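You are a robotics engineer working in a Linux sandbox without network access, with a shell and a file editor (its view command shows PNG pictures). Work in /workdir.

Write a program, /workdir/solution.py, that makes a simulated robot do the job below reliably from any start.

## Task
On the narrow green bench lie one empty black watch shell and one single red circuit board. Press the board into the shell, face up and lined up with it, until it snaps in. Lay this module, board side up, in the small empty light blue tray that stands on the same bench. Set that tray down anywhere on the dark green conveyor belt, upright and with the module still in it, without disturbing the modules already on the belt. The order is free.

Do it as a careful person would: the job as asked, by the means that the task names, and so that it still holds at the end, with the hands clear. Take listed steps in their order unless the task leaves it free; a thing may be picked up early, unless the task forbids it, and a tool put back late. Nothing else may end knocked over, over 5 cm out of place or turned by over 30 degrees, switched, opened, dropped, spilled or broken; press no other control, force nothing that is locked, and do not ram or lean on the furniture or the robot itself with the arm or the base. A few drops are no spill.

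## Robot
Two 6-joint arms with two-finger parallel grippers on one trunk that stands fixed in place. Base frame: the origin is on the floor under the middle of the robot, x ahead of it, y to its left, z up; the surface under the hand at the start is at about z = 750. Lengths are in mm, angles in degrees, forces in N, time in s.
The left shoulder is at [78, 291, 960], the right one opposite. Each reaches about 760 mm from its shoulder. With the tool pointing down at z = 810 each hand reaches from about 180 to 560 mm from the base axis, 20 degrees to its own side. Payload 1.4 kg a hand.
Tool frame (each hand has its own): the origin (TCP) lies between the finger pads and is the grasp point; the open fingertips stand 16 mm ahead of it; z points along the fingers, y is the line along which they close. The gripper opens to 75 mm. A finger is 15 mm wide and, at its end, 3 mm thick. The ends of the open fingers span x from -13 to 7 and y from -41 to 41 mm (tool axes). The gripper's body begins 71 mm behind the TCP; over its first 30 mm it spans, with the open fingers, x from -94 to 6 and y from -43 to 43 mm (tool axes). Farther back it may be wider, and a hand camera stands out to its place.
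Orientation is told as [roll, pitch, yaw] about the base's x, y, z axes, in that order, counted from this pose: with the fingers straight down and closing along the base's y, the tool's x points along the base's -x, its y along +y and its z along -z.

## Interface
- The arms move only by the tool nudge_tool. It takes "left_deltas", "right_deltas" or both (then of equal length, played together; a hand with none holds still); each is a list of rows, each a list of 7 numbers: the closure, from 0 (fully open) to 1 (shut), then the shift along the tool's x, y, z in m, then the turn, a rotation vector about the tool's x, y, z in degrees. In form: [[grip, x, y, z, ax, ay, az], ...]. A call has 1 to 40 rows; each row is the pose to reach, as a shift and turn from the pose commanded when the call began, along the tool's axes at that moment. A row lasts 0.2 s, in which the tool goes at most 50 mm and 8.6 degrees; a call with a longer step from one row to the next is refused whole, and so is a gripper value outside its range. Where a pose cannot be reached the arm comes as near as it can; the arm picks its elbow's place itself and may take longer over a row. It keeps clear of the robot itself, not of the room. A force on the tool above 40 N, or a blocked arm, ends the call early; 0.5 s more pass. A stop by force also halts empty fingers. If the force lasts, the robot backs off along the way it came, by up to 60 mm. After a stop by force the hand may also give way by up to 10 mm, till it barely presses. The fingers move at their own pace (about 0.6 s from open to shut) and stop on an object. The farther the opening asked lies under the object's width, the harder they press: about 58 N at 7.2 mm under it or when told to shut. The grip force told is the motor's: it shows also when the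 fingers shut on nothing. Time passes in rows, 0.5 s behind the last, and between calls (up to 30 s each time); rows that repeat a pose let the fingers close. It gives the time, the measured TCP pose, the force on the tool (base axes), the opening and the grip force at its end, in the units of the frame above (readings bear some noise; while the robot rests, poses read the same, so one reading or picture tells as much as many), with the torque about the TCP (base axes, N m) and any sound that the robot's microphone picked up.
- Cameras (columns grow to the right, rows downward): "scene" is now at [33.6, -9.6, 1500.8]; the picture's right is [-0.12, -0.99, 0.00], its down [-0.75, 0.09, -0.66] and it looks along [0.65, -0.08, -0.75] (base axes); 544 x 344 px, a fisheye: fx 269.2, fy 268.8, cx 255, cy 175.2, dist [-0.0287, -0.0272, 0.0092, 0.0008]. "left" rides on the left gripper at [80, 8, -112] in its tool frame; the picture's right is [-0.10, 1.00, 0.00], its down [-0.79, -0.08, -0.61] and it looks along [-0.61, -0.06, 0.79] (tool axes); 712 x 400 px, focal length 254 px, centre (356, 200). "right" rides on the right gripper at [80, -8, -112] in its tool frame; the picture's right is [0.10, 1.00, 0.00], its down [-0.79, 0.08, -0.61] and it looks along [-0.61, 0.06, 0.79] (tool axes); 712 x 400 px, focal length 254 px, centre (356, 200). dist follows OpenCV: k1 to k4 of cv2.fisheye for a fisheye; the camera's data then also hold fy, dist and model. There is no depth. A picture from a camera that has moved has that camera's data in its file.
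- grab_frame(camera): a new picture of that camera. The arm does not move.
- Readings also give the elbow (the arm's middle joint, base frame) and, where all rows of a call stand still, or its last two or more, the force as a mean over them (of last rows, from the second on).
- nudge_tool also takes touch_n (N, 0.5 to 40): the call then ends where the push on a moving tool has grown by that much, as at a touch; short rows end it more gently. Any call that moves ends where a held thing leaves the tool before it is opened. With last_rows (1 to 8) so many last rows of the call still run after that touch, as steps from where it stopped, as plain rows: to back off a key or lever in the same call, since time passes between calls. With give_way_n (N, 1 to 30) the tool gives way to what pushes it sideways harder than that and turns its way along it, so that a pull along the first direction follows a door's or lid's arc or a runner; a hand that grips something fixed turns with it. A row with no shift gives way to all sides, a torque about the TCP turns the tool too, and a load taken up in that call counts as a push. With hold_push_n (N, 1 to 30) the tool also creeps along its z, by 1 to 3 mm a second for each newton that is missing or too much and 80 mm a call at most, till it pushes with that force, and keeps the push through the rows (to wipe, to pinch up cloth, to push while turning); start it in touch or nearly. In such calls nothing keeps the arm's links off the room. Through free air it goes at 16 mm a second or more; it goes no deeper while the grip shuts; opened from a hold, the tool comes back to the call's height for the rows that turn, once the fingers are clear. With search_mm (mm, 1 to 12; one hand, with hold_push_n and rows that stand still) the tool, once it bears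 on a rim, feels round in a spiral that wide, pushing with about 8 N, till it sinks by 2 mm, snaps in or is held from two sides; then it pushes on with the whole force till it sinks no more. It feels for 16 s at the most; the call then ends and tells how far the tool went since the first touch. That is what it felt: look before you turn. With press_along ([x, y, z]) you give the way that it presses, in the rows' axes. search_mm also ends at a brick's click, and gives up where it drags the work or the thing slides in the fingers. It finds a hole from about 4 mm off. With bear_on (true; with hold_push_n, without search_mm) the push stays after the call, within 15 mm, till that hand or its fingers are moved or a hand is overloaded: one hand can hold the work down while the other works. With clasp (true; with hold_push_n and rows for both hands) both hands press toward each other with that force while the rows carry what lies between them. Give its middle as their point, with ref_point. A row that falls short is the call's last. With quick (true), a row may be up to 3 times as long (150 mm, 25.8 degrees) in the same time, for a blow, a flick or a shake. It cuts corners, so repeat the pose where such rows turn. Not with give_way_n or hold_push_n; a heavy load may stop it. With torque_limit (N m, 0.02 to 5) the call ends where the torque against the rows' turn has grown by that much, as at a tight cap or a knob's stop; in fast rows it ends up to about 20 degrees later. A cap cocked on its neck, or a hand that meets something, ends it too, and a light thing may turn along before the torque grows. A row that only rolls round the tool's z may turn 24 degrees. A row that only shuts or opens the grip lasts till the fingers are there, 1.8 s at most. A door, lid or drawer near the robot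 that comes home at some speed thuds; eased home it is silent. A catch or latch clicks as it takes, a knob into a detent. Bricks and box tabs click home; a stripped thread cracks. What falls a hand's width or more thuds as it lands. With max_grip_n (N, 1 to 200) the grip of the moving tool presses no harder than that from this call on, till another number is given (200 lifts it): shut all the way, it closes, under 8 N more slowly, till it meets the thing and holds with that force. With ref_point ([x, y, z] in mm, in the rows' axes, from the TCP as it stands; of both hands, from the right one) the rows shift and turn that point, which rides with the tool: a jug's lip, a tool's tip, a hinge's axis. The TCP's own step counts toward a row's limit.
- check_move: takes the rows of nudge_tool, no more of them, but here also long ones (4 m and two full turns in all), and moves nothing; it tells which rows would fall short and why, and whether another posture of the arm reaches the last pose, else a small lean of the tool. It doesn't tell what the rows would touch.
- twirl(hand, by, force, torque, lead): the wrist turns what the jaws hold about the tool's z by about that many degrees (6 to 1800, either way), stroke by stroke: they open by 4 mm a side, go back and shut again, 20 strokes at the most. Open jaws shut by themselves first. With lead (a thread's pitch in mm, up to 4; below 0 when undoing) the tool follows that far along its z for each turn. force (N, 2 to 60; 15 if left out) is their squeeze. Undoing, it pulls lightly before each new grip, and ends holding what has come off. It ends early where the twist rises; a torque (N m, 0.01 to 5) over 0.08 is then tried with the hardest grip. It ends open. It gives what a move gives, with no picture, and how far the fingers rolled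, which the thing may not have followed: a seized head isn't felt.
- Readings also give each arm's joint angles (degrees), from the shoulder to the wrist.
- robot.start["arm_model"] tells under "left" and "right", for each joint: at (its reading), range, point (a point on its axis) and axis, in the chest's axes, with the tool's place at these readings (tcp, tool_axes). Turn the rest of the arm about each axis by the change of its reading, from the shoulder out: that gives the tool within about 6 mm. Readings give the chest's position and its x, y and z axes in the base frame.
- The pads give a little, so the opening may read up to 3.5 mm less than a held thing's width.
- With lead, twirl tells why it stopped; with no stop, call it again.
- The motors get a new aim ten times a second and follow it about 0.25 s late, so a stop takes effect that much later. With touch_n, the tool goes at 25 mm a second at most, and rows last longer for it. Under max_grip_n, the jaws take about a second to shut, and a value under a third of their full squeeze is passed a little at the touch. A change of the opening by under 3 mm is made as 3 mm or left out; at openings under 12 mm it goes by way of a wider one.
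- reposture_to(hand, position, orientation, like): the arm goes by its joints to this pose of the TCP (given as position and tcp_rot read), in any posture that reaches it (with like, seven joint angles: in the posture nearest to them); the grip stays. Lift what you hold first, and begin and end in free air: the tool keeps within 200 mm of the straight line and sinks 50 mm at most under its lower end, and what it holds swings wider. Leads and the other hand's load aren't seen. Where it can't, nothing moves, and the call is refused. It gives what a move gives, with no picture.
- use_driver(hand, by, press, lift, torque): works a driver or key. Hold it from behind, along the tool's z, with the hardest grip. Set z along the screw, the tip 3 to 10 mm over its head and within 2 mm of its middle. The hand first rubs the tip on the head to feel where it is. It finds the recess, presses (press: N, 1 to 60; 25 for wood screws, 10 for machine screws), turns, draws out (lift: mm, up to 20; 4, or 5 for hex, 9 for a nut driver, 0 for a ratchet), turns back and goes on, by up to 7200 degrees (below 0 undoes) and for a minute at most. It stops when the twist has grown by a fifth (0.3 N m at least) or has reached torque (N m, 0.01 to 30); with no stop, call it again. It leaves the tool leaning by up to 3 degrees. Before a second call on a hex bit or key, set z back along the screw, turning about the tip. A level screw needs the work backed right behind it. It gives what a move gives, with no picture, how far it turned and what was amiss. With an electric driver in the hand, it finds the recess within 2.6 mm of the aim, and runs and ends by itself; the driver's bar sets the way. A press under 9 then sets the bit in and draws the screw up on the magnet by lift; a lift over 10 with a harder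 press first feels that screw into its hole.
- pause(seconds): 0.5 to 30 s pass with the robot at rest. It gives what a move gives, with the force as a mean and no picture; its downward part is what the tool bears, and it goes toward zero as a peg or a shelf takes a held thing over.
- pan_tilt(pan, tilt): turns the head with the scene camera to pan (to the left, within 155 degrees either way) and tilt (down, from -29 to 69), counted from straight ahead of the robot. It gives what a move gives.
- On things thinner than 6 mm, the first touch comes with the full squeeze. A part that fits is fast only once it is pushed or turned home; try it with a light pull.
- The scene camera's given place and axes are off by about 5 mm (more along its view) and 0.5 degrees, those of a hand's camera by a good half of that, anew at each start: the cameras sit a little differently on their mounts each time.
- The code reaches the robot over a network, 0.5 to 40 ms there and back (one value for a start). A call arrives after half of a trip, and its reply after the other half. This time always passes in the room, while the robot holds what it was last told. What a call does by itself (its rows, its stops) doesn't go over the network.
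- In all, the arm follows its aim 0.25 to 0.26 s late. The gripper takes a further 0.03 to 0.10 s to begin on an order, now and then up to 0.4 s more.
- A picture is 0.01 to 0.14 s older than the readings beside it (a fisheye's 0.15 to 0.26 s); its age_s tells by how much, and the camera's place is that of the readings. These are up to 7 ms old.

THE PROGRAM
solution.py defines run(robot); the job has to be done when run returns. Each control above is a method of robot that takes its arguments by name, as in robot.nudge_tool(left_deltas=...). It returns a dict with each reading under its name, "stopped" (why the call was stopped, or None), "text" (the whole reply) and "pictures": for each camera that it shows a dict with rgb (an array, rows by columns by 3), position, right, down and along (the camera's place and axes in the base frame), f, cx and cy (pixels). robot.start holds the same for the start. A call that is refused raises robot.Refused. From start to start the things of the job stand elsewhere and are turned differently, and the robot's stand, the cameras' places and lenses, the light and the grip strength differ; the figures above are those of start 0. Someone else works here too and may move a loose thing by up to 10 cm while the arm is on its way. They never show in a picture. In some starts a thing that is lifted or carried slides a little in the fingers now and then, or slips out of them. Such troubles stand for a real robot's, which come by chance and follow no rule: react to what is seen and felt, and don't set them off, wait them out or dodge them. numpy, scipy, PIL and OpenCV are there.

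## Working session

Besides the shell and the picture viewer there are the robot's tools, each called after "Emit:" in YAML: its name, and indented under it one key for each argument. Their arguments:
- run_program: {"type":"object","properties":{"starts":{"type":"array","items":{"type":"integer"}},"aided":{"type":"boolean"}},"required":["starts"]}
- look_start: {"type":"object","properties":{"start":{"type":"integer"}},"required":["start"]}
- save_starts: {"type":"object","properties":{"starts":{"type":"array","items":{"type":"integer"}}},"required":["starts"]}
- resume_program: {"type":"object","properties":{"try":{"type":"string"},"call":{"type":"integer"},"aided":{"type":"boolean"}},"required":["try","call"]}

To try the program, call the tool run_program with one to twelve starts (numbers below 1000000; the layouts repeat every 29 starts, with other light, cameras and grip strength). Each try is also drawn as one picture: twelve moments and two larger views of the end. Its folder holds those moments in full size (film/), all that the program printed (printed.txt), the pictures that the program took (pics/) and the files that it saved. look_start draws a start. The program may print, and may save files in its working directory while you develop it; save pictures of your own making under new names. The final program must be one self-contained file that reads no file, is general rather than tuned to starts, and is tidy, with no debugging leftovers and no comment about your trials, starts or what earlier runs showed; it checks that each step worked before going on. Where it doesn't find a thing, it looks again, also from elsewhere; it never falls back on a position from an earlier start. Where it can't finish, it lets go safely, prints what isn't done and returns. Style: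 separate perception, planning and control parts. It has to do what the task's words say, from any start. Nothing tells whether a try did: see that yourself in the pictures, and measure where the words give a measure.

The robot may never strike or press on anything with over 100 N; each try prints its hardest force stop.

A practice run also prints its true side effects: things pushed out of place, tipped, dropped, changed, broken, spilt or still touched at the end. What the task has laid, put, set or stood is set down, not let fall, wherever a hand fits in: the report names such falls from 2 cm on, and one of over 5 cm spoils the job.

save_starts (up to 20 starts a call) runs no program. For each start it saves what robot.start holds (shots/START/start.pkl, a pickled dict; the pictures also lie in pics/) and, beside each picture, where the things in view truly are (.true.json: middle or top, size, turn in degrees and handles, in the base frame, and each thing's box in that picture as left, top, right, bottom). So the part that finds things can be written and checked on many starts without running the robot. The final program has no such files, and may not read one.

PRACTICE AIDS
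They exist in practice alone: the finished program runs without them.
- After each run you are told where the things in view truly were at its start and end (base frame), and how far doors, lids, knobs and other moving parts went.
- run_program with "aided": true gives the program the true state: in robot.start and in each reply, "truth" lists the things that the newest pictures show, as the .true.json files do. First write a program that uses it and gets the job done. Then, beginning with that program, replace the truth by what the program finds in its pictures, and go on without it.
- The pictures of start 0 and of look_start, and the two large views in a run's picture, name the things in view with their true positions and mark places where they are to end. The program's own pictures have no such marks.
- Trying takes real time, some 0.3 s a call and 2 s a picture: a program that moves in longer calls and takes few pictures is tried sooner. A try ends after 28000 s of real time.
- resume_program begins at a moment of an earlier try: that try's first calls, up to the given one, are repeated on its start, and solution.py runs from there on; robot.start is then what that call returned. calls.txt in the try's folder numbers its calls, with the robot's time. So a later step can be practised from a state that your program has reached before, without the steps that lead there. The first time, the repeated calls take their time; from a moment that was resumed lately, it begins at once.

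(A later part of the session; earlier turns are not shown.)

```bash
cd /workdir; cat src/c_fit.py src/d_search.py
```

```text
# --------------------------------------------------------------------------------------
# Perception: pictures, and fitting shapes to them
# --------------------------------------------------------------------------------------

@dataclass
class Photo:
    """A picture, the pose of its camera and the mask of the pixels that count."""
    rgb: np.ndarray
    pose: np.ndarray
    focal: np.ndarray
    centre: np.ndarray
    dist: np.ndarray = None
    free: np.ndarray = None

    def project(self, points):
        local = apply(inv(self.pose), points)
        radius = np.hypot(local[..., 0], local[..., 1])[..., None] + 1e-9
        if self.dist is None:
            return local[..., :2] / np.maximum(local[..., 2:], 1.0) * self.focal + self.centre
        angle = np.arctan2(radius, local[..., 2:])
        angle = angle * (1 + sum(k * angle ** (2 * i + 2) for i, k in enumerate(self.dist)))
        return local[..., :2] / radius * angle * self.focal + self.centre

    def hull(self, points, margin=0):
        """The mask of the pixels that show the convex hull of the points."""
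        mask = np.zeros(self.free.shape, np.uint8)
        pixels = np.clip(self.project(points), -3000, 3000)
        cv2.fillConvexPoly(mask, cv2.convexHull(np.round(pixels * 8).astype(np.int32)), 1, shift=3)
        return cv2.dilate(mask, np.ones((2 * margin + 1,) * 2)) > 0

    def without(self, clouds, margin=1):
        """The same photo with the hulls of some clouds of points masked out."""
        return replace(self, free=np.all([self.free] + [~self.hull(points, margin) for points in clouds], axis=0))


@dataclass
class Body:
    """A shape, its supposed pose and how far that may be off along and about its own axes."""
    shape: list
    pose: np.ndarray
    doubt: tuple = (20, 20, 20, 4, 4, 20)


@dataclass
class Match:
    """Fitted poses, the mean misfit of the pixels, and the colour and seen area of each material."""
    poses: list
    misfit: float
    colour: dict = field(default_factory=dict)
    area: dict = field(default_factory=dict)

    @property
    def pose(self):
        return self.poses[0]


def coverage(corners, size, blur):
    """How much of each pixel the blurred convex hull of the corners covers: (slices, shares)."""
    hull = corners[cv2.convexHull(corners.astype(np.float32), returnPoints=False)[:, 0]]
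    low = np.maximum(np.floor(hull.min(0) - 3 * blur).astype(int), 0)
    high = np.minimum(np.ceil(hull.max(0) + 3 * blur).astype(int) + 1, size[::-1])
    if (high <= low).any() or len(hull) < 3:
        return (slice(0, 0), slice(0, 0)), np.zeros((0, 0))
    edges = np.roll(hull, -1, 0) - hull
    inward = np.c_[-edges[:, 1], edges[:, 0]] / (np.linalg.norm(edges, axis=1)[:, None] + 1e-9)
    across = inward[:, :1] * (np.arange(low[0], high[0]) - hull[:, :1])
    along = inward[:, 1:] * (np.arange(low[1], high[1]) - hull[:, 1:])
    depth = (across[:, None, :] + along[:, :, None]).min(0)
    return (slice(low[1], high[1]), slice(low[0], high[0])), ndtr(depth / blur)


def paint(layers, materials, size):
    """Each material's share of each pixel and what is left; a layer is (material, role, slices, shares)."""
    shares, rest, window = np.zeros((len(materials),) + size), np.ones(size), np.zeros(size)
    for _, role, box, share in layers:
        if role == "window":
            window[box] = share
    for material, role, box, share in reversed(layers):
        share = (np.minimum(share, window[box]) if role == "inside" else share) * rest[box]
        shares[materials.index(material)][box] += share
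        rest[box] -= share
    return shares, rest


class ShapeFit:
    """Moves bodies until their painted image matches a photo.

    Each material takes the even colour that fits best, so the light does not matter.
    """
    LENS_BLUR = 0.73
    OUTLIER = 40.0
    PIXEL_NOISE = 40.0
    PROBES = np.array([0.03, 0.03, 0.03, 0.1, 0.1, 0.1])
    WIDE, NARROW = (4, 4, 3, 2, 2, 1, 1, 0, 0, 0), (2, 1, 1, 0, 0, 0)

    def __init__(self, photo, bodies):
        self.photo, self.bodies = photo, bodies
        self.materials = sorted({layer[0] for body in bodies for layer in body.shape})

    def run(self, softening=WIDE):
        """One Gauss-Newton step for each softening, the blur in pixels that widens its reach."""
        poses = [body.pose for body in self.bodies]
        stiffness = 1 / np.concatenate([body.doubt for body in self.bodies]).astype(float) ** 2
        for soft in softening:
            if not self._compare(poses, soft):
                return Match(poses, np.inf)
            slopes = self._slopes(poses) / (self.PIXEL_NOISE * (1 + soft))
            errors = self.errors / (self.PIXEL_NOISE * (1 + soft))
            strayed = np.concatenate([to_twist(inv(b.pose) @ p) for b, p in zip(self.bodies, poses)])
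            step = np.linalg.solve(slopes.T @ slopes + np.diag(stiffness),
                                   slopes.T @ errors - stiffness * strayed)
            poses = [pose @ from_twist(part) for pose, part in zip(poses, step.reshape(-1, 6))]
        if not self._compare(poses, 0):
            return Match(poses, np.inf)
        return Match(poses, self.misfit, dict(zip(self.materials, self.colours)),
                     dict(zip(self.materials, self.basis.sum(0))))

    def _layers(self, body, pose):
        counts = np.cumsum([len(points) for _, points, _ in body.shape])[:-1]
        pixels = self.photo.project(apply(pose, corners_of(body.shape)))
        return [(material, role) + coverage(corners - self.corner, self.size, self.LENS_BLUR)
                for (material, _, role), corners in zip(body.shape, np.split(pixels, counts))]

    def _paint(self, layers_of_bodies):
        """One image of shares for each material, then some for a smooth background."""
        shares, rest = paint(sum(layers_of_bodies, []), self.materials, self.size)
        return np.moveaxis(np.concatenate([shares, rest * self.ramps]), 0, -1)

    def _sample(self, image):
        """The pixels in use, softened among themselves."""
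        if not self.soft:
            return image[self.used]
        masked = np.dstack([image * self.used[..., None], self.used]).astype(np.float32)
        masked = cv2.GaussianBlur(masked, (0, 0), self.soft)[self.used].astype(float)
        return masked[:, :-1] / masked[:, -1:]

    def _compare(self, poses, soft):
        """Paint the bodies, choose the colours and weigh the pixels. False if too little is seen."""
        points = np.vstack([apply(pose, corners_of(body.shape)) for body, pose in zip(self.bodies, poses)])
        pixels, margin = self.photo.project(points), 4 + 2 * soft
        low = np.maximum(np.floor(pixels.min(0) - margin), 0).astype(int)
        high = np.minimum(np.ceil(pixels.max(0) + margin), self.photo.rgb.shape[1::-1]).astype(int)
        if (high - low < 8).any():
            return False
        box = slice(low[1], high[1]), slice(low[0], high[0])
        self.corner, self.size, self.soft = low, (high[1] - low[1], high[0] - low[0]), soft
        y, x = np.mgrid[-1:1:self.size[0] * 1j, -1:1:self.size[1] * 1j]
        self.ramps = np.array([np.ones(self.size), x, y, x * y, x * x, y * y])
        self.layers = [self._layers(body, pose) for body, pose in zip(self.bodies, poses)]
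        self.painted = self._paint(self.layers)
        covered = (self.painted[..., len(self.materials)] < 0.7).astype(np.uint8)
        self.used = (cv2.dilate(covered, np.ones((2 * margin - 1,) * 2)) > 0) & self.photo.free[box]
        if self.used.sum() < 60:
            return False
        self.basis, image = self._sample(self.painted), self._sample(self.photo.rgb[box].astype(float))
        weights = np.ones(len(image))
        for _ in range(3):
            weighted = self.basis.T * weights
            self.solver = np.linalg.solve(weighted @ self.basis + 1e-2 * np.eye(len(weighted)), weighted)
            self.colours = self.solver @ image
            errors = image - self.basis @ self.colours
            excess = (errors ** 2).sum(1) / self.OUTLIER ** 2
            weights = 1 / (1 + excess)
        self.roots = np.sqrt(weights)[:, None]
        self.errors, self.misfit = (errors * self.roots).ravel(), float(np.log1p(excess).mean())
        return True

    def _slopes(self, poses):
        columns, colours = [], np.clip(self.colours, -60, 300)
        for index, (body, pose) in enumerate(zip(self.bodies, poses)):
            for probe in np.diag(self.PROBES):
                layers = list(self.layers)
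                layers[index] = self._layers(body, pose @ from_twist(probe))
                change = self._sample((self._paint(layers) - self.painted) @ colours / probe.sum())
                columns.append(((change - self.basis @ (self.solver @ change)) * self.roots).ravel())
        return np.array(columns).T


def nominal_mount(hand):
    """The pose of a hand's camera in its tool frame, as designed."""
    side = 1 if hand == "right" else -1
    axes = [[0.0975 * side, 0.9952, 0], [-0.7869, 0.0771 * side, -0.6122], [-0.6093, 0.0597 * side, 0.7907]]
    mount = shift(80, -7.85 * side, -112)
    mount[:3, :3] = Rotation.from_matrix(np.array(axes).T).as_matrix()
    return mount


def photo_from(picture, pose=None):
    if pose is None:
        pose = shift(*picture["position"])
        pose[:3, :3] = np.array([picture["right"], picture["down"], picture["along"]]).T
    focal = np.array([picture["f"], picture.get("fy", picture["f"])])
    centre = np.array([picture["cx"], picture["cy"]]) - 0.5
    rgb = np.asarray(picture["rgb"])
    return Photo(rgb, pose, focal, centre, picture.get("dist"), np.ones(rgb.shape[:2], bool))


def hand_photo(picture, tool, mount, gap):
    """A hand camera's picture, with the gripper masked out."""
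    parts = [finger_section(gap, side, levels)
             for side in (-1, 1) for levels in (FINGER_LEVELS[:2], FINGER_LEVELS[1:])]
    parts.append(at(rectangle(-43, 0, 104, 126), -51, -100))
    return photo_from(picture, tool @ mount).without([apply(tool, part) for part in parts])


def seen_fingertip(picture, mount, finger):
    """How far from its place a finger appears, over the green bench. None if it does not stand out."""
    photo = photo_from(picture, mount)
    photo.rgb = 3 * (photo.rgb[..., 1:2].astype(float) - photo.rgb[..., :1])
    column, row = np.round(photo.project(finger[1][0])).astype(int)
    photo.free[:] = False
    photo.free[row - 18:row + 26, column - 28:column + 28] = True

    def fit_of(pose):
        return -np.corrcoef(photo.hull(apply(pose, finger[1]))[photo.free], photo.rgb[photo.free, 0])[0, 1]

    start = max((shift(x, y) for x in range(-10, 11, 2) for y in range(-8, 9, 2)), key=fit_of)
    match = ShapeFit(photo, [Body([finger], start, (4, 4, 0.01, 0.01, 0.01, 0.01))]).run(ShapeFit.NARROW)
    return match.pose if match.misfit < 0.25 and fit_of(match.pose) > 0.7 else None


def fit_mount(shots, mount):
    """Correct a camera's place by where it sees its own fingertips; shots are (picture, gap)."""
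    rays = []
    for picture, gap in shots:
        for finger in fingertip_shape(gap):
            tip, pose = finger[1][0], seen_fingertip(picture, mount, finger)
            if pose is not None:
                ray = apply(pose, tip) - mount[:3, 3]
                rays.append((tip, np.eye(3) - np.outer(ray, ray) / (ray @ ray)))
    leash = np.eye(3) * (0.1 / 2.5) ** 2
    while len(rays) >= 4:
        place = np.linalg.solve(sum(across for _, across in rays) + leash,
                                sum(across @ tip for tip, across in rays) + leash @ mount[:3, 3])
        misses = [norm(across @ (tip - place)) for tip, across in rays]
        if max(misses) < 0.7:
            return shift(*(place - mount[:3, 3])) @ mount
        del rays[np.argmax(misses)]
    return None


# --------------------------------------------------------------------------------------
# Perception: searching a picture for a shape
# --------------------------------------------------------------------------------------

def is_green(rgb):
    red, green, blue = np.moveaxis(rgb.astype(float), -1, 0)
    return (green > 1.15 * red + 4) & (green > 0.88 * blue)


def is_blue(rgb):
    red, green, blue = np.moveaxis(rgb.astype(float), -1, 0)
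    return (blue > 1.15 * green + 10) & (blue > 1.7 * red + 10)


def is_red(rgb):
    red, green, blue = np.moveaxis(rgb.astype(float), -1, 0)
    return (red > 1.15 * green + 6) & (red > blue)


class TopView:
    """A photo redrawn as a level plane would look from above. Columns run along x, rows along y."""

    def __init__(self, photo, low, high, height, scale):
        self.eye, self.height, self.scale = photo.pose[:3, 3], height, scale
        self.x, self.y = np.meshgrid(np.arange(low[0], high[0], scale), np.arange(low[1], high[1], scale))
        pixels = photo.project(np.dstack([self.x, self.y, np.full_like(self.x, height)])).astype(np.float32)
        self.rgb = cv2.remap(photo.rgb, pixels, None, cv2.INTER_LINEAR).astype(np.float32)
        self.seen = cv2.remap(photo.free.astype(np.uint8), pixels, None, cv2.INTER_NEAREST) > 0

    def shadow(self, points):
        """Where points come to lie in the plane, seen from the camera."""
        return (self.eye + (points - self.eye) * (self.height - self.eye[2]) / (points[:, 2:] - self.eye[2]))[:, :2]

    def blobs(self, mask, bridge, least_area):
        """The places of the pixels of each patch of a mask, with small gaps in it bridged."""
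        joined = cv2.dilate(mask.astype(np.uint8), np.ones((int(bridge / self.scale) | 1,) * 2))
        count, labels = cv2.connectedComponents(joined)
        patches = [mask & (labels == label) for label in range(1, count)]
        return [np.c_[self.x[patch], self.y[patch]] for patch in patches
                if patch.sum() * self.scale ** 2 >= least_area]


def sketch(view, shape, pose, radius, blur):
    """The shape in its usual colours, round its origin in a top view: (colours, coverage)."""
    size = (2 * radius + 1,) * 2
    layers = [(material, role) + coverage((view.shadow(points) - pose[:2, 3]) / view.scale + radius, size, blur)
              for material, points, role in placed(shape, pose)]
    materials = sorted({layer[0] for layer in shape})
    shares, rest = paint(layers, materials, size)
    return np.tensordot(shares, [COLOURS[material] for material in materials], (0, 0)), 1 - rest


def contrast(rgb, ground):
    """How colours differ from the ground's, by ratios, and more in hue than in brightness."""
    ratios = np.log((rgb + 30) / (ground + 30))
    return (ratios - 0.72 * ratios.mean(-1, keepdims=True)).astype(np.float32)


def search(photo, shape, near, reach, is_ground=is_green, allowed=None):
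    """The place and yaw at which a shape that lies flat looks most like the photo: (pose, likeness).

    It looks within reach of the point near, whose height is that of the ground.
    """
    points = corners_of(shape)
    extent = np.linalg.norm(points[:, :2], axis=1).max() + 1.5 * points[:, 2].max()
    footprint = norm(near - photo.pose[:3, 3]) / photo.focal[0]
    scale = max(extent / 45, 0.7 * footprint)
    radius, blur = int(extent / scale) + 4, max(0.9 * footprint / scale, 0.8)
    half = np.asarray(reach) + radius * scale
    view = TopView(photo, near[:2] - half, near[:2] + half + scale, near[2], scale)
    bare, best = is_ground(view.rgb) & view.seen, (shift(*near), 0.0)
    if bare.sum() < 50:
        return best
    ground = np.median(view.rgb[bare], axis=0)
    long_bar = np.ones((int(2.4 * extent / scale) | 1, 1), np.uint8)
    rails = cv2.morphologyEx((view.seen & ~bare).astype(np.uint8), cv2.MORPH_OPEN, long_bar, borderValue=0)
    seen = (view.seen & (cv2.dilate(rails, np.ones((3, 3))) == 0)).astype(np.float32)
    image = contrast(cv2.GaussianBlur(view.rgb, (0, 0), 0.6), ground) * seen[..., None]
    energy, trust = (image ** 2).sum(-1), 0.25 + 0.75 * seen
    x, y = view.x[radius:-radius, radius:-radius], view.y[radius:-radius, radius:-radius]
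    open_to = 1.0 if allowed is None else allowed(x, y)
    for yaw in range(-180, 180, 10):
        colours, cover = sketch(view, shape, shift(*near) @ turn(z=yaw), radius, blur)
        template = contrast(colours + (1 - cover[..., None]) * ground, ground)
        area = cv2.dilate((cover > 0.3).astype(np.float32), np.ones((5, 5)))
        likeness = open_to * 2 * cv2.matchTemplate(image, template, cv2.TM_CCORR) / (
            cv2.matchTemplate(energy, area, cv2.TM_CCORR)
            + cv2.matchTemplate(trust, (template ** 2).sum(-1), cv2.TM_CCORR))
        spot = np.unravel_index(likeness.argmax(), likeness.shape)
        if likeness[spot] > best[1]:
            best = shift(x[spot], y[spot], near[2]) @ turn(z=yaw), float(likeness[spot])
    return best


def blue_outline(photo, shrink=3):
    """A smaller photo that shows only what is blue, for fitting the tray by its outline."""
    size = np.array(photo.rgb.shape[1::-1]) // shrink

    def small(mask):
        return cv2.resize(mask[:size[1] * shrink, :size[0] * shrink].astype(np.float32), tuple(size),
                          interpolation=cv2.INTER_AREA)

    return Photo(100 * small(is_blue(photo.rgb))[..., None], photo.pose, photo.focal / shrink,
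                 (photo.centre + 0.5) / shrink - 0.5, photo.dist, small(photo.free) > 0.99)


def slide_tray(photo, guess):
    """The pose near a guess at which the tray's outline holds most blue and least else: (pose, share of blue)."""
    photo, corners = blue_outline(photo, 6), corners_of(TRAY[:2])
    votes = np.where(photo.free, photo.rgb[..., 0] / 50 - 1, 0)

    def score(step):
        return votes[photo.hull(apply(guess @ shift(*step[:2]) @ turn(z=step[2]), corners))].sum() - norm(step)

    x, y, yaw = max(product(range(-42, 43, 7), range(-42, 43, 7), (-7, 0, 7)), key=score)
    pose = guess @ shift(x, y) @ turn(z=yaw)
    inside = photo.hull(apply(pose, corners)) & photo.free
    return pose, (votes[inside] > 0).sum() / max(inside.sum(), 200)


def refine(photo, shape, pose, doubt, softening=ShapeFit.WIDE):
    """The best pose of a shape near a guess."""
    if shape is TRAY:
        photo, shape = blue_outline(photo), [("tray", points, "") for _, points, _ in TRAY[:2]]
    return ShapeFit(photo, [Body(shape, pose, doubt)]).run(softening)


def stud_pixels(photo, shell, reach=18):
    """The brass studs on the corners of the shell's rim that show near where they should: {index: pixel}."""
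    brass = cv2.GaussianBlur(photo.rgb.astype(np.float32) @ np.float32([0, 1, -0.3]), (0, 0), 0.7)
    spots = cv2.morphologyEx(brass, cv2.MORPH_TOPHAT, cv2.getStructuringElement(cv2.MORPH_ELLIPSE, (7, 7)))
    rows, columns = np.indices(spots.shape)
    free, found = photo.free & np.pad(np.ones(np.array(spots.shape) - 6, bool), 3), {}
    expected, slips = photo.project(apply(shell, STUDS)), np.array(list(product(range(-reach, reach + 1), repeat=2)))
    nearby = cv2.remap(cv2.dilate(spots * free, np.ones((3, 3))), np.float32(expected + slips[:, None]), None,
                       cv2.INTER_NEAREST)
    slip = slips[(np.sqrt(nearby).sum(1) - 0.25 * np.linalg.norm(slips, axis=1)).argmax()]
    for index, (column, row) in enumerate(expected + slip):
        near = spots * (free & (np.hypot(columns - column, rows - row) <= 4.5))
        row, column = np.unravel_index(near.argmax(), near.shape)
        peak = np.hypot(columns - column, rows - row) <= 3
        weights = np.maximum(spots[peak] - 0.45 * near.max(), 0)
        if near.max() > 16 and free[peak][weights > 0].mean() > 0.85:
            found[index] = weights @ np.c_[columns[peak], rows[peak]] / weights.sum()
    return found


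def fit_studs(photo, shell, doubt):
    """The pose of the shell near a guess, by its studs: (pose, number of studs that agree on it)."""
    found = stud_pixels(photo, shell)

    def fit(indices):
        pixels = np.array([found[index] for index in indices])
        return least_squares(lambda twist: np.r_[
            (photo.project(apply(shell @ from_twist(twist), STUDS[list(indices)])) - pixels).ravel() / 0.25,
            twist / doubt], np.zeros(6))

    for count in range(len(found), 0, -1):
        best = min(map(fit, combinations(found, count)), key=lambda result: result.cost)
        if best.cost < 3 * count:
            return shell @ from_twist(best.x), count
    return shell, 0
```

```bash
cd /workdir; cat src/e_layout.py src/f_chain.py; cat dev/trace.py; cat q.sh p.sh mk.sh
```

```text
# --------------------------------------------------------------------------------------
# Perception: the furniture
# --------------------------------------------------------------------------------------

@dataclass
class Box:
    pose: np.ndarray
    half: np.ndarray

    @staticmethod
    def between(low, high):
        low, high = np.array(low, float), np.array(high, float)
        return Box(shift(*(low + high) / 2), (high - low) / 2)

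    @staticmethod
    def over(places, height, margin):
        """A box that stands on the bench and covers some places."""
        return Box.between(np.r_[places.min(0) - margin, BENCH_Z - 20],
                           np.r_[places.max(0) + margin, BENCH_Z + height])


class Layout:
    """The bench, the belt and what stands in the way, from a picture of the head camera.

    Going forward: the bench begins at edge, the rail at rail and the belt at belt.
    """
    BEAM_Z = (1074.0, 1200.0)
    BIN_HEIGHT = 70.0
    POST_WIDTH = 44.0
    WIDTH = 520.0

    def __init__(self, photo):
        view = self._view_of(photo)
        green = np.r_[False, is_green(view.rgb)[np.abs(view.y[:, 0]) < 400].mean(0) > 0.3, False]
        strips = view.x[0, 0] + view.scale * (np.flatnonzero(np.diff(green)).reshape(-1, 2) - 0.5)
        strips = strips[strips[:, 1] - strips[:, 0] > 40]
        if len(strips) < 2:
            raise Trouble("the bench and the belt are not in view")
        (self.edge, self.rail), self.belt = strips[0], strips[1, 0]
        self.boxes = [Box.between((self.belt - 4, -2000, self.BEAM_Z[0]), (1200, 2000, self.BEAM_Z[1]))]
        self.bins = []

    def on_bench(self, x, y, margin=0.0):
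        inside = (x > self.edge + margin) & (x < self.rail - margin) & (np.abs(y) < self.WIDTH)
        return inside & self.outside_bins(x, y)

    def outside_bins(self, x, y):
        outside = True
        for box in self.bins:
            outside = outside & ((np.abs(x - box.pose[0, 3]) > box.half[0]) | (np.abs(y - box.pose[1, 3]) > box.half[1]))
        return outside

    def add_tall_things(self, photo):
        """The bins and the post, from a photo with the tray masked out."""
        view = self._view_of(photo)
        rim_scale = 1 - self.BIN_HEIGHT / (view.eye[2] - BENCH_Z)
        for places in view.blobs(is_blue(view.rgb) & view.seen & (view.x < self.belt + 60), 20, 1500):
            rim = view.eye[:2] + (places - view.eye[:2]) * rim_scale
            self.bins.append(Box.over(np.vstack([places, rim]), self.BIN_HEIGHT, 0))
        grey = (np.ptp(view.rgb, axis=-1) < 0.3 * view.rgb.max(-1)) & (view.rgb.min(-1) > 60)
        behind = (view.x > self.belt + 8) & (view.x < self.belt + 30) & self.outside_bins(view.x, view.y)
        middle = (self.rail + self.belt) / 2
        for places in view.blobs(grey & behind & view.seen, 0, 300):
            rays = places - view.eye[:2]
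            y = view.eye[1] + np.median(rays[:, 1] / rays[:, 0]) * (middle - view.eye[0])
            self.boxes.append(Box.over(np.array([[middle, y]]), 800, self.POST_WIDTH / 2))
        self.boxes += self.bins

    def add_low_things(self, photo):
        """Tools on the bench and modules on the belt, from a photo with the job's things masked out."""
        view = self._view_of(photo)
        tools = view.seen & ~is_green(view.rgb) & self.on_bench(view.x, view.y, 12)
        modules = view.seen & is_red(view.rgb) & (view.x > self.belt + 10) & self.outside_bins(view.x, view.y)
        self.boxes += [Box.over(places, 12, 5) for places in view.blobs(tools, 15, 150)]
        self.boxes += [Box.over(places, 30, 45) for places in view.blobs(modules, 15, 60)]

    @staticmethod
    def _view_of(photo):
        return TopView(photo, (120, -640), (800, 640), BENCH_Z, 2.5)


# --------------------------------------------------------------------------------------
# Planning: kinematics
# --------------------------------------------------------------------------------------

class Chain:
    """Closed-form kinematics of one arm.

    The joints are: the turn of the arm's plane, the shoulder, the elbow, the wrist's pitch,
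    its sway out of the plane and the tool's roll. A pitch is counted forward from straight up.
    """

    def __init__(self, model, chest):
        foot, shoulder, _, elbow, wrist, sway, _ = np.array(model["point"]) + chest
        tool = shift(*(np.array(model["tcp"]) + chest))
        tool[:3, :3] = np.array(model["tool_axes"]).T
        axis = np.array(model["axis"][5])
        hub = sway + axis * ((wrist - sway) @ axis)
        self.foot = np.r_[foot[:2], shoulder[2]]
        self.offset = norm((shoulder - foot)[:2])
        self.upper, self.fore, self.neck = norm(elbow - shoulder), norm(wrist - elbow), norm(hub - wrist)
        self.hub = apply(inv(tool), hub)
        bend = np.degrees(np.arccos((elbow - shoulder) @ (wrist - elbow) / self.upper / self.fore))
        crank = model["at"][3] - bend
        self.limits = np.array([(-90, 90), model["range"][1], np.array(model["range"][3]) - crank,
                                np.array(model["range"][4]) + crank, (-88, 88), model["range"][6]])

    def forward(self, joints):
        base, shoulder, elbow, wrist, sway, roll = joints
        return (shift(*self.foot) @ turn(z=base) @ shift(self.offset) @ turn(y=shoulder)
                @ shift(z=self.upper) @ turn(y=elbow) @ shift(z=self.fore) @ turn(y=wrist)
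                @ shift(z=self.neck) @ turn(x=-sway) @ turn(z=roll) @ shift(*-self.hub))

    def solve(self, poses):
        """The joint angles for one or many tool poses. Too far a pose gives a straight elbow."""
        x, z = poses[..., :3, 0], poses[..., :3, 2]
        hub = poses[..., :3, :3] @ self.hub + poses[..., :3, 3] - self.foot
        base = np.arctan2(hub[..., 1], hub[..., 0])
        out = np.stack([np.cos(base), np.sin(base), 0 * base], -1)
        pitch = np.arctan2((z * out).sum(-1), z[..., 2]) % (2 * np.pi)
        sway = np.arcsin(np.clip(np.cross(out, z)[..., 2], -1, 1))
        pivot = out * np.cos(pitch)[..., None] - np.multiply.outer(np.sin(pitch), [0, 0, 1])
        roll = np.arctan2((np.cross(pivot, x) * z).sum(-1), (pivot * x).sum(-1))
        ahead = (hub * out).sum(-1) - self.offset - self.neck * np.sin(pitch)
        above = hub[..., 2] - self.neck * np.cos(pitch)
        cosine = (ahead ** 2 + above ** 2 - self.upper ** 2 - self.fore ** 2) / (2 * self.upper * self.fore)
        elbow = np.arccos(np.clip(cosine, -1, 1))
        shoulder = np.arctan2(ahead, above) - np.arctan2(self.fore * np.sin(elbow),
                                                         self.upper + self.fore * np.cos(elbow))
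        return np.degrees(np.stack([base, shoulder, elbow, pitch - shoulder - elbow, sway, roll], -1))

    def links(self, joints):
        """The places of shoulder, elbow, wrist and hub, and the axis of the sway."""
        angles = np.radians(joints)
        base, pitches = angles[..., :1], np.cumsum(angles[..., 1:4], -1)
        out = np.concatenate([np.cos(base), np.sin(base), 0 * base], -1)

        def heading(pitch):
            return out * np.sin(pitch)[..., None] + np.multiply.outer(np.cos(pitch), [0, 0, 1])

        places = [self.foot + self.offset * out]
        for index, length in enumerate((self.upper, self.fore, self.neck)):
            places.append(places[-1] + length * heading(pitches[..., index]))
        return places + [heading(pitches[..., 2] - np.pi / 2)]

    def slack(self, joints):
        """How many degrees the joint that is nearest to a limit has left."""
        return np.minimum(joints - self.limits[:, 0], self.limits[:, 1] - joints).min(-1)

    def line(self, start, goal, step, angle=6.0):
        """Poses along a straight line, turned by way of the joints, so that none passes a limit."""
        first, last = self.solve(start), self.solve(goal)
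        change = last - first
        sweep = abs(change[0] - change[5]) + abs(change[1:4].sum()) + abs(change[4])
        count = int(np.ceil(max(norm(goal[:3, 3] - start[:3, 3]) / step, sweep / min(angle, step), 1)))
        poses = []
        for share in np.arange(1, count) / count:
            poses.append(self.forward(first + share * change))
            poses[-1][:3, 3] = start[:3, 3] + share * (goal[:3, 3] - start[:3, 3])
        return poses + [goal]


# ---- dev tracing (not part of the final program)
import pickle as _pk, time as _tm, traceback as _tb
np.set_printoptions(precision=2,suppress=True,linewidth=220)
_W=[]; _LOG=[]; _R=None; _TXT=[]; _print=print
def print(*a):
    s=' '.join(str(x) for x in a); _TXT.append(s)
    if s.startswith(('Trouble','Done','Not done','calls','Traceback')) and _TXT.count(s)<3: _print(s[-600:])
def _d(T): return '(%.1f,%.1f,%.1f t%.1f,%.1f y%.1f)'%(*T[:3,3],*(T[:2,2]*57.3),yaw_of(T))
class _Spy:
    def __init__(s,robot): s.robot=robot; s.start=s.last=robot.start; s.n=0; s.Refused=robot.Refused; s.seen={}
    def __getattr__(s,name):
        def f(**kw):
            r=getattr(s.robot,name)(**kw); s.n+=1
            if name=='grab_frame':
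                for t in r.get('truth',[]):
                    if 'centre' in t and ('glued' in t['name'] or 'light blue' in t['name']): s.seen[t['name'][-6:]]=t
            else:
                s.last=r
                extra=[l for l in r['text'].split('\n') if not l.startswith(('t:','left_','right_','chest','head','stops so','right joints allow','left joints allow'))]
                if extra: print('   !!',s.n,name,extra)
            return r
        return f
    def tr(s): return ' '.join('%s%s/%d/%d'%(k[-3:],[int(v) for v in t['centre']],t['yaw'],t['tilt']) for k,t in s.seen.items())
def _wrap(owner,name,before=None,after=None):
    f=globals()[name] if owner is None else getattr(owner,name)
    def g(*a,**k):
        if before: before(*a,**k)
        r=f(*a,**k)
        if after: after(r,*a,**k)
        return r
    if owner is None: globals()[name]=g
    else: setattr(owner,name,g)
def _sn(sh): return {id(SHELL):'shell',id(BOARD):'board',id(MODULE):'module',id(TRAY):'tray'}.get(id(sh),'?')
def _ref(r,ph,sh,pose,doubt,*a):
    _LOG.append((_R.n,_sn(sh),_pk.dumps((ph.pose,ph.focal,ph.centre,np.packbits(ph.free))),pose,r.pose,doubt))
    if doubt not in (TRACKED,SNUG) or sh is TRAY: print('    fit',_R.n,_sn(sh),_d(r.pose),'moved',to_twist(inv(pose)@r.pose).round(1),'m%.2f'%r.misfit)
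    else: _ref.m=r.misfit
_wrap(None,'refine',after=_ref)
_wrap(None,'search',after=lambda r,ph,sh,*a,**k:print('    search',_R.n,'hand' if ph.dist is None else 'head',_sn(sh),_d(r[0]),'l%.2f'%r[1]))
_wrap(None,'slide_tray',after=lambda r,*a:print('    slide',_R.n,_d(r[0]),'%.2f'%r[1]))
def _st(r,ph,sh,d):
    _ref.m=r[1]
    if d!=TRACKED: print('    studs',_R.n,r[1],to_twist(inv(sh)@r[0]).round(1))
_wrap(None,'fit_studs',after=_st)
_wrap(None,'fit_mount',after=lambda r,s,m:print('    mount',None if r is None else (r-m)[:3,3]))
_seat=is_seated; _lastoff=[None]
def is_seated(o,*a):
    if o is not _lastoff[0]: print('      off',_R.n,o,'n%.2g'%getattr(_ref,'m',0),'up%.1f'%_W[0].arm.held_up)
    _lastoff[0]=o; return _seat(o,*a)
for _n in ('survey','pick','set_down','insert','lower_into','press','lay_in_tray','recover','carry'):
    _wrap(Worker,_n,before=lambda s,*a,_n=_n:print('>>',_R.n,'t%.0f'%_R.last['t'],_n,*[x.name if isinstance(x,Thing) else x if isinstance(x,str) else '%s %s c%.2f'%(x.hand,_d(x.goal),x.cost) if isinstance(x,Plan) else '' for x in a],_R.tr() if _n!='lower_into' else ''))
_wrap(Planner,'route',after=lambda r,s,h,a,b,*x:print('    route',h,_d(b),len(r[0]),'e%.0f'%r[1]) if r[1]<14 else None)
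_wrap(Worker,'is_holding',after=lambda r,s:None if r else print('    not holding',s.arm.gap))
_wrap(Arm,'grip',after=lambda r,s,g,*a:print('    shut',_R.n,s.gap) if g==0 else None)
_wrap(Arm,'touch_down',before=lambda s,m:setattr(s,'_z',s.pose[2,3]),after=lambda r,s,m:print('    touch',r,'%.1f'%(s._z-s.pose[2,3]),s._read('force')))
_wrap(Arm,'_ramp',after=lambda r,s,*a,**k:print('    push',s.pose[:3,3],s._read('force')) if s.gap<3 else None)
def _lg(s):
    if 'truth' in _R.start and s.load:
        _R.grab_frame(camera=s.arm.hand); print('    release',s.load.name,_R.tr())
_wrap(Worker,'let_go',before=_lg)
def run(robot):
    global _R
    _R=_Spy(robot); t0=_tm.process_time()
    try: j=Job(_R); _W[:]=[j.worker]; j.work()
    except Exception: print(_tb.format_exc())
    finally: print('calls',_R.n,'t',_R.last['t'],'cpu %.0f'%(_tm.process_time()-t0)); _pk.dump(_LOG,open('log.pkl','wb')); open('trace.txt','w').write('\n'.join(_TXT)+'\n')
#!/bin/bash
# q.sh PREFIX [pattern] : key lines of all starts of a run
for d in /workdir/runs/$1*; do echo "== $(basename $d)"; grep -E "${2:-off|touch|studs|Trouble|route|!!|mount|lower_into|not holding}" $d/trace.txt | grep -v "heard: snap" | sed 's/  */ /g' | cut -c1-${3:-130}; done
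#!/bin/bash
# p.sh RUN_start : compact log
grep -vE "^    search .* head .* l0\.[89]|^    fit .*(board|shell|module) " /workdir/runs/$1/trace.txt | cut -c1-${2:-170}
#!/bin/bash
cd /workdir; if [ "$1" = final ]; then cat src/[a-y]_*.py > solution.py; else cat src/[a-y]_*.py dev/trace.py $2 > solution.py; fi; python3 -c "import solution"
```

```bash
cd /workdir; ./q.sh 021 "release|touch|Trouble|route|!!|calls" 175
```

```text
== 021_start0
 touch True 11.7 [-1.5, 1.1, 4.4]
 release shell ule[315, -37, 758]/25/9 ray[349, 202, 774]/166/0 ard[362, -127, 754]/90/2
Trouble: the tray is no longer where it was
 release board ule[315, -36, 755]/26/0 ray[349, 202, 774]/166/0 ard[324, -24, 758]/26/1
 touch True 6.5 [0.3, 0.0, 3.1]
 touch True 9.7 [-3.4, 1.8, 4.6]
 release module ule[357, 205, 761]/167/4 ray[349, 202, 774]/166/0 ard[342, 201, 763]/167/4
 route left (338.0,145.4,825.0 t-15.0,17.0 y174.8) 18 e10
 route left (582.4,64.8,806.1 t23.6,4.9 y55.6) 34 e5
 touch True 8.7 [-7.5, 5.4, 1.7]
 release tray ule[606, 16, 757]/47/2 ray[608, 24, 773]/46/2 ard[610, 31, 760]/47/2
 route left (200.0,460.0,960.0 t0.0,0.0 y-150.0) 41 e9
calls 191 t 228.1 cpu 24
== 021_start10
 touch True 14.2 [-1.6, -0.3, 2.7]
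 release shell ule[328, -92, 755]/30/0 ray[377, 95, 774]/154/0 ard[412, -127, 754]/90/2
 release board ule[330, -91, 755]/30/1 ray[377, 95, 774]/154/0 ard[337, -78, 758]/30/1
 touch True 6.8 [-0.9, -1.0, 4.0]
Trouble: the tray is no longer where it was
 touch True 11.6 [-1.4, 0.3, 4.7]
 release module ule[368, 192, 759]/-27/2 ray[397, 183, 774]/153/0 ard[383, 192, 761]/-27/2
 route left (577.9,103.7,812.2 t14.1,-2.6 y81.2) 15 e7
 touch True 13.8 [-8.5, 4.1, 0.9]
 release tray ule[616, 89, 755]/-10/0 ray[647, 88, 770]/169/0 ard[630, 94, 757]/-10/0
 route left (200.0,460.0,960.0 t0.0,0.0 y-150.0) 36 e8
calls 180 t 208.9 cpu 22
== 021_start11
 touch True 13.2 [-0.2, -0.2, 4.3]
 release shell ule[327, -68, 756]/29/3 ray[397, 188, 774]/-40/0 ard[412, -127, 754]/90/2
 release board ule[327, -68, 755]/30/1 ray[397, 188, 774]/-40/0 ard[334, -55, 758]/30/2
 touch True 4.7 [0.5, -0.9, 2.8]
 touch True 10.6 [-5.7, 1.8, 3.5]
 release module ule[375, 199, 759]/-40/2 ray[397, 188, 774]/-40/0 ard[390, 196, 761]/-41/2
 route right (584.3,-67.5,806.0 t11.4,20.3 y105.0) 14 e14
 touch True 2.5 [-2.5, -1.3, 2.7]
 release tray ule[625, -47, 755]/-82/1 ray[635, -70, 771]/-81/1 ard[634, -59, 758]/-82/1
 route right (200.0,-460.0,960.0 t0.0,-0.0 y150.0) 30 e12
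calls 198 t 212.6 cpu 22
== 021_start12
Trouble: the shell did not come up with the hand
 touch True 19.5 [-0.4, -0.9, 3.5]
 release shell ule[405, -32, 762]/-149/24 ray[300, 101, 774]/-80/0 ard[362, -127, 754]/90/2
 touch True 14.9 [-0.3, -1.1, 10.1]
 release shell ule[282, -119, 756]/32/3 ray[300, 101, 774]/-80/0 ard[362, -127, 754]/90/2
 release board ule[283, -119, 755]/33/2 ray[300, 101, 774]/-80/0 ard[291, -106, 758]/33/2
 touch True 7.7 [-1.5, -0.5, 6.0]
 touch True 11.2 [0.4, -1.5, 2.9]
 release module ule[289, 125, 759]/-81/0 ray[300, 101, 774]/-80/0 ard[299, 113, 761]/-81/0
 route left (320.5,17.6,837.0 t-2.6,14.6 y-170.0) 20 e13
 route left (515.3,92.4,809.9 t14.9,0.3 y90.1) 27 e12
 touch True 8.6 [-1.4, 0.7, 2.5]
 release tray ule[619, 99, 755]/179/0 ray[594, 93, 770]/180/0 ard[605, 91, 757]/179/0
 route left (200.0,460.0,960.0 t0.0,0.0 y-150.0) 24 e9
calls 219 t 240.7 cpu 26
== 021_start4
 release board ule[363, -24, 755]/12/1 ray[359, 113, 774]/43/0 ard[375, -13, 758]/12/1
 route right (371.4,-29.2,841.0 t0.0,0.0 y-170.0) 6 e11
 route right (366.5,-118.4,788.7 t0.8,0.5 y-172.4) 7 e14
 touch True 12.3 [-1.1, -0.7, 4.0]
 release board ule[361, -25, 755]/12/0 ray[359, 113, 774]/43/0 ard[348, -116, 757]/-2/2
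 release board ule[366, -22, 755]/14/1 ray[359, 113, 774]/43/0 ard[377, -12, 758]/13/1
 route right (371.4,-29.2,841.0 t0.0,0.0 y-170.0) 6 e3
 touch True 7.4 [-0.6, 0.1, 4.7]
 route left (403.0,-21.8,798.9 t-2.1,-0.9 y-161.8) 16 e10
Trouble: the tray is no longer where it was
 route left (200.0,460.0,960.0 t0.0,0.0 y-150.0) 23 e11
 route left (407.3,-17.5,798.9 t-2.1,-0.9 y-161.8) 23 e10
 route left (359.8,200.2,831.2 t0.2,2.0 y46.4) 28 e10
 touch True 10.9 [0.0, -0.6, 4.6]
 release module ule[373, 229, 760]/-136/5 ray[363, 209, 774]/44/0 ard[368, 215, 762]/-137/5
 route left (200.0,460.0,960.0 t0.0,0.0 y-150.0) 31 e14
 route left (584.3,58.8,804.8 t17.1,-16.7 y-94.6) 21 e8
 touch True 5.6 [-1.7, 1.2, 2.2]
 release tray ule[627, 84, 760]/-90/5 ray[637, 63, 775]/93/5 ard[634, 70, 762]/-91/5
 route left (200.0,460.0,960.0 t0.0,0.0 y-150.0) 27 e8
calls 241 t 251.1 cpu 31
== 021_start5
 touch True 11.8 [-0.7, 0.4, 10.9]
 release shell ule[266, -154, 755]/-5/2 ray[321, 50, 774]/99/0 ard[362, -127, 754]/90/2
 release board ule[266, -154, 755]/-5/1 ray[321, 50, 774]/99/0 ard[280, -148, 758]/-5/2
 touch True 5.8 [0.2, 1.5, 4.8]
 touch True 9.1 [-0.8, -1.3, 2.8]
 release module ule[330, 28, 759]/99/1 ray[321, 50, 774]/99/0 ard[321, 40, 761]/99/1
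 route right (200.0,-460.0,960.0 t0.0,-0.0 y150.0) 27 e14
 touch True 3.8 [-2.6, 0.6, 1.0]
 release tray ule[601, 14, 757]/50/2 ray[611, 35, 773]/50/2 ard[603, 29, 760]/51/2
 route left (200.0,460.0,960.0 t0.0,0.0 y-150.0) 34 e10
calls 177 t 190.8 cpu 22
== 021_start6
 touch True 11.4 [-3.0, -1.5, 4.4]
 release shell ule[324, -68, 756]/30/3 ray[336, 160, 774]/99/0 ard[363, -177, 754]/90/2
 release board ule[322, -70, 756]/31/3 ray[336, 160, 774]/99/0 ard[329, -56, 760]/31/4
 touch True 7.5 [2.0, 0.8, 3.2]
 touch True 11.6 [-1.5, 0.4, 3.9]
 release module ule[327, 182, 759]/-81/0 ray[336, 160, 774]/99/0 ard[336, 170, 761]/-81/0
Trouble: the tray did not come up with the hand
 touch True 10.1 [0.1, -1.4, 4.2]
 release tray ule[323, 179, 762]/-59/5 ray[339, 162, 778]/121/5 ard[336, 172, 765]/-59/5
Trouble: the tray did not come up with the hand
 touch True 5.9 [-0.4, 0.4, 1.8]
 release tray ule[321, 176, 766]/-58/5 ray[339, 159, 781]/122/5 ard[335, 169, 768]/-58/5
Trouble: the tray did not come up with the hand
 touch True 6.2 [1.2, -0.4, 4.6]
 release tray ule[323, 181, 763]/-60/7 ray[340, 164, 779]/120/7 ard[336, 173, 766]/-60/7
 route left (593.9,37.1,803.1 t24.8,-0.0 y46.7) 24 e11
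 touch True 1.7 [-1.6, 1.8, 3.4]
 release tray ule[641, 30, 754]/-138/0 ray[629, 9, 770]/43/0 ard[636, 16, 757]/-137/0
 route left (200.0,460.0,960.0 t0.0,0.0 y-150.0) 45 e12
calls 287 t 320.2 cpu 31
== 021_start7
Trouble: the fingers did not get round the shell
 touch True 13.7 [-3.5, -0.1, 15.5]
 release shell ule[261, -277, 755]/-5/2 ray[309, -18, 774]/102/0 ard[362, -277, 754]/90/2
 release board ule[255, -277, 755]/-5/1 ray[309, -18, 774]/102/0 ard[269, -271, 759]/-5/3
 touch True 13.5 [0.3, -0.4, 3.6]
 release board ule[253, -279, 755]/-3/0 ray[309, -18, 774]/102/0 ard[325, -204, 758]/-5/1
 release board ule[254, -279, 755]/-3/2 ray[309, -18, 774]/102/0 ard[267, -273, 758]/-3/3
 touch True 5.5 [-2.4, 0.6, 11.1]
 touch True 1.5 [-2.0, -3.9, 3.9]
 release module ule[316, -37, 761]/102/9 ray[309, -18, 774]/102/0 ard[306, -25, 765]/102/10
 touch True 9.1 [-2.2, 0.6, 5.5]
 release tray ule[571, -196, 755]/-5/1 ray[592, -194, 770]/-5/1 ard[585, -189, 757]/-5/1
 route right (200.0,-460.0,960.0 t0.0,-0.0 y150.0) 18 e12
calls 277 t 282.4 cpu 35
== 021_start8
 release board ule[324, -47, 755]/143/2 ray[410, 177, 774]/-110/0 ard[310, -45, 759]/143/3
 touch True 6.7 [0.6, 0.0, 3.6]
Trouble: the fingers did not get round the module
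Trouble: the fingers did not get round the module
Trouble: the fingers did not get round the module
 touch True 19.3 [-0.5, 0.3, 5.5]
 release module ule[407, 180, 759]/-110/0 ray[410, 177, 774]/-110/0 ard[409, 165, 761]/-111/1
 route left (590.7,58.6,808.8 t15.0,-17.4 y-94.6) 14 e9
 touch True 3.6 [1.2, 0.3, 3.2]
 release tray ule[640, 66, 757]/-89/2 ray[644, 64, 773]/-88/2 ard[648, 53, 759]/-89/2
 route left (200.0,460.0,960.0 t0.0,0.0 y-150.0) 27 e9
calls 196 t 224.9 cpu 26
== 021_start9
 touch True 18.1 [-2.4, -1.2, 8.3]
 release shell ule[319, -88, 756]/27/4 ray[370, 152, 774]/65/0 ard[412, -177, 754]/90/2
 !! 61 nudge_tool ['stopped in row 6 (right hand): the held thing left the tool; the commanded pose is now the measured one']
Trouble: stopped in row 6 (right hand): the held thing left the tool; the commanded pose is now the measured one
 release board ule[320, -88, 755]/27/0 ray[370, 152, 774]/65/0 ard[399, -163, 754]/72/3
 release board ule[319, -88, 755]/27/1 ray[370, 152, 774]/65/0 ard[328, -75, 758]/27/1
 touch True 6.8 [-0.5, -1.0, 4.6]
 touch True 10.5 [2.4, -1.1, 2.8]
 release module ule[360, 130, 759]/65/1 ray[370, 152, 774]/65/0 ard[359, 145, 761]/65/1
 route left (200.0,460.0,960.0 t0.0,0.0 y-150.0) 18 e9
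 route left (572.6,8.6,806.6 t12.8,-19.0 y-103.7) 17 e13
 touch True 2.1 [-1.8, 1.0, 2.1]
 release tray ule[616, -25, 761]/84/8 ray[618, -1, 777]/82/8 ard[609, -11, 763]/84/8
 route left (200.0,460.0,960.0 t0.0,0.0 y-150.0) 29 e13
calls 299 t 285.8 cpu 31
```

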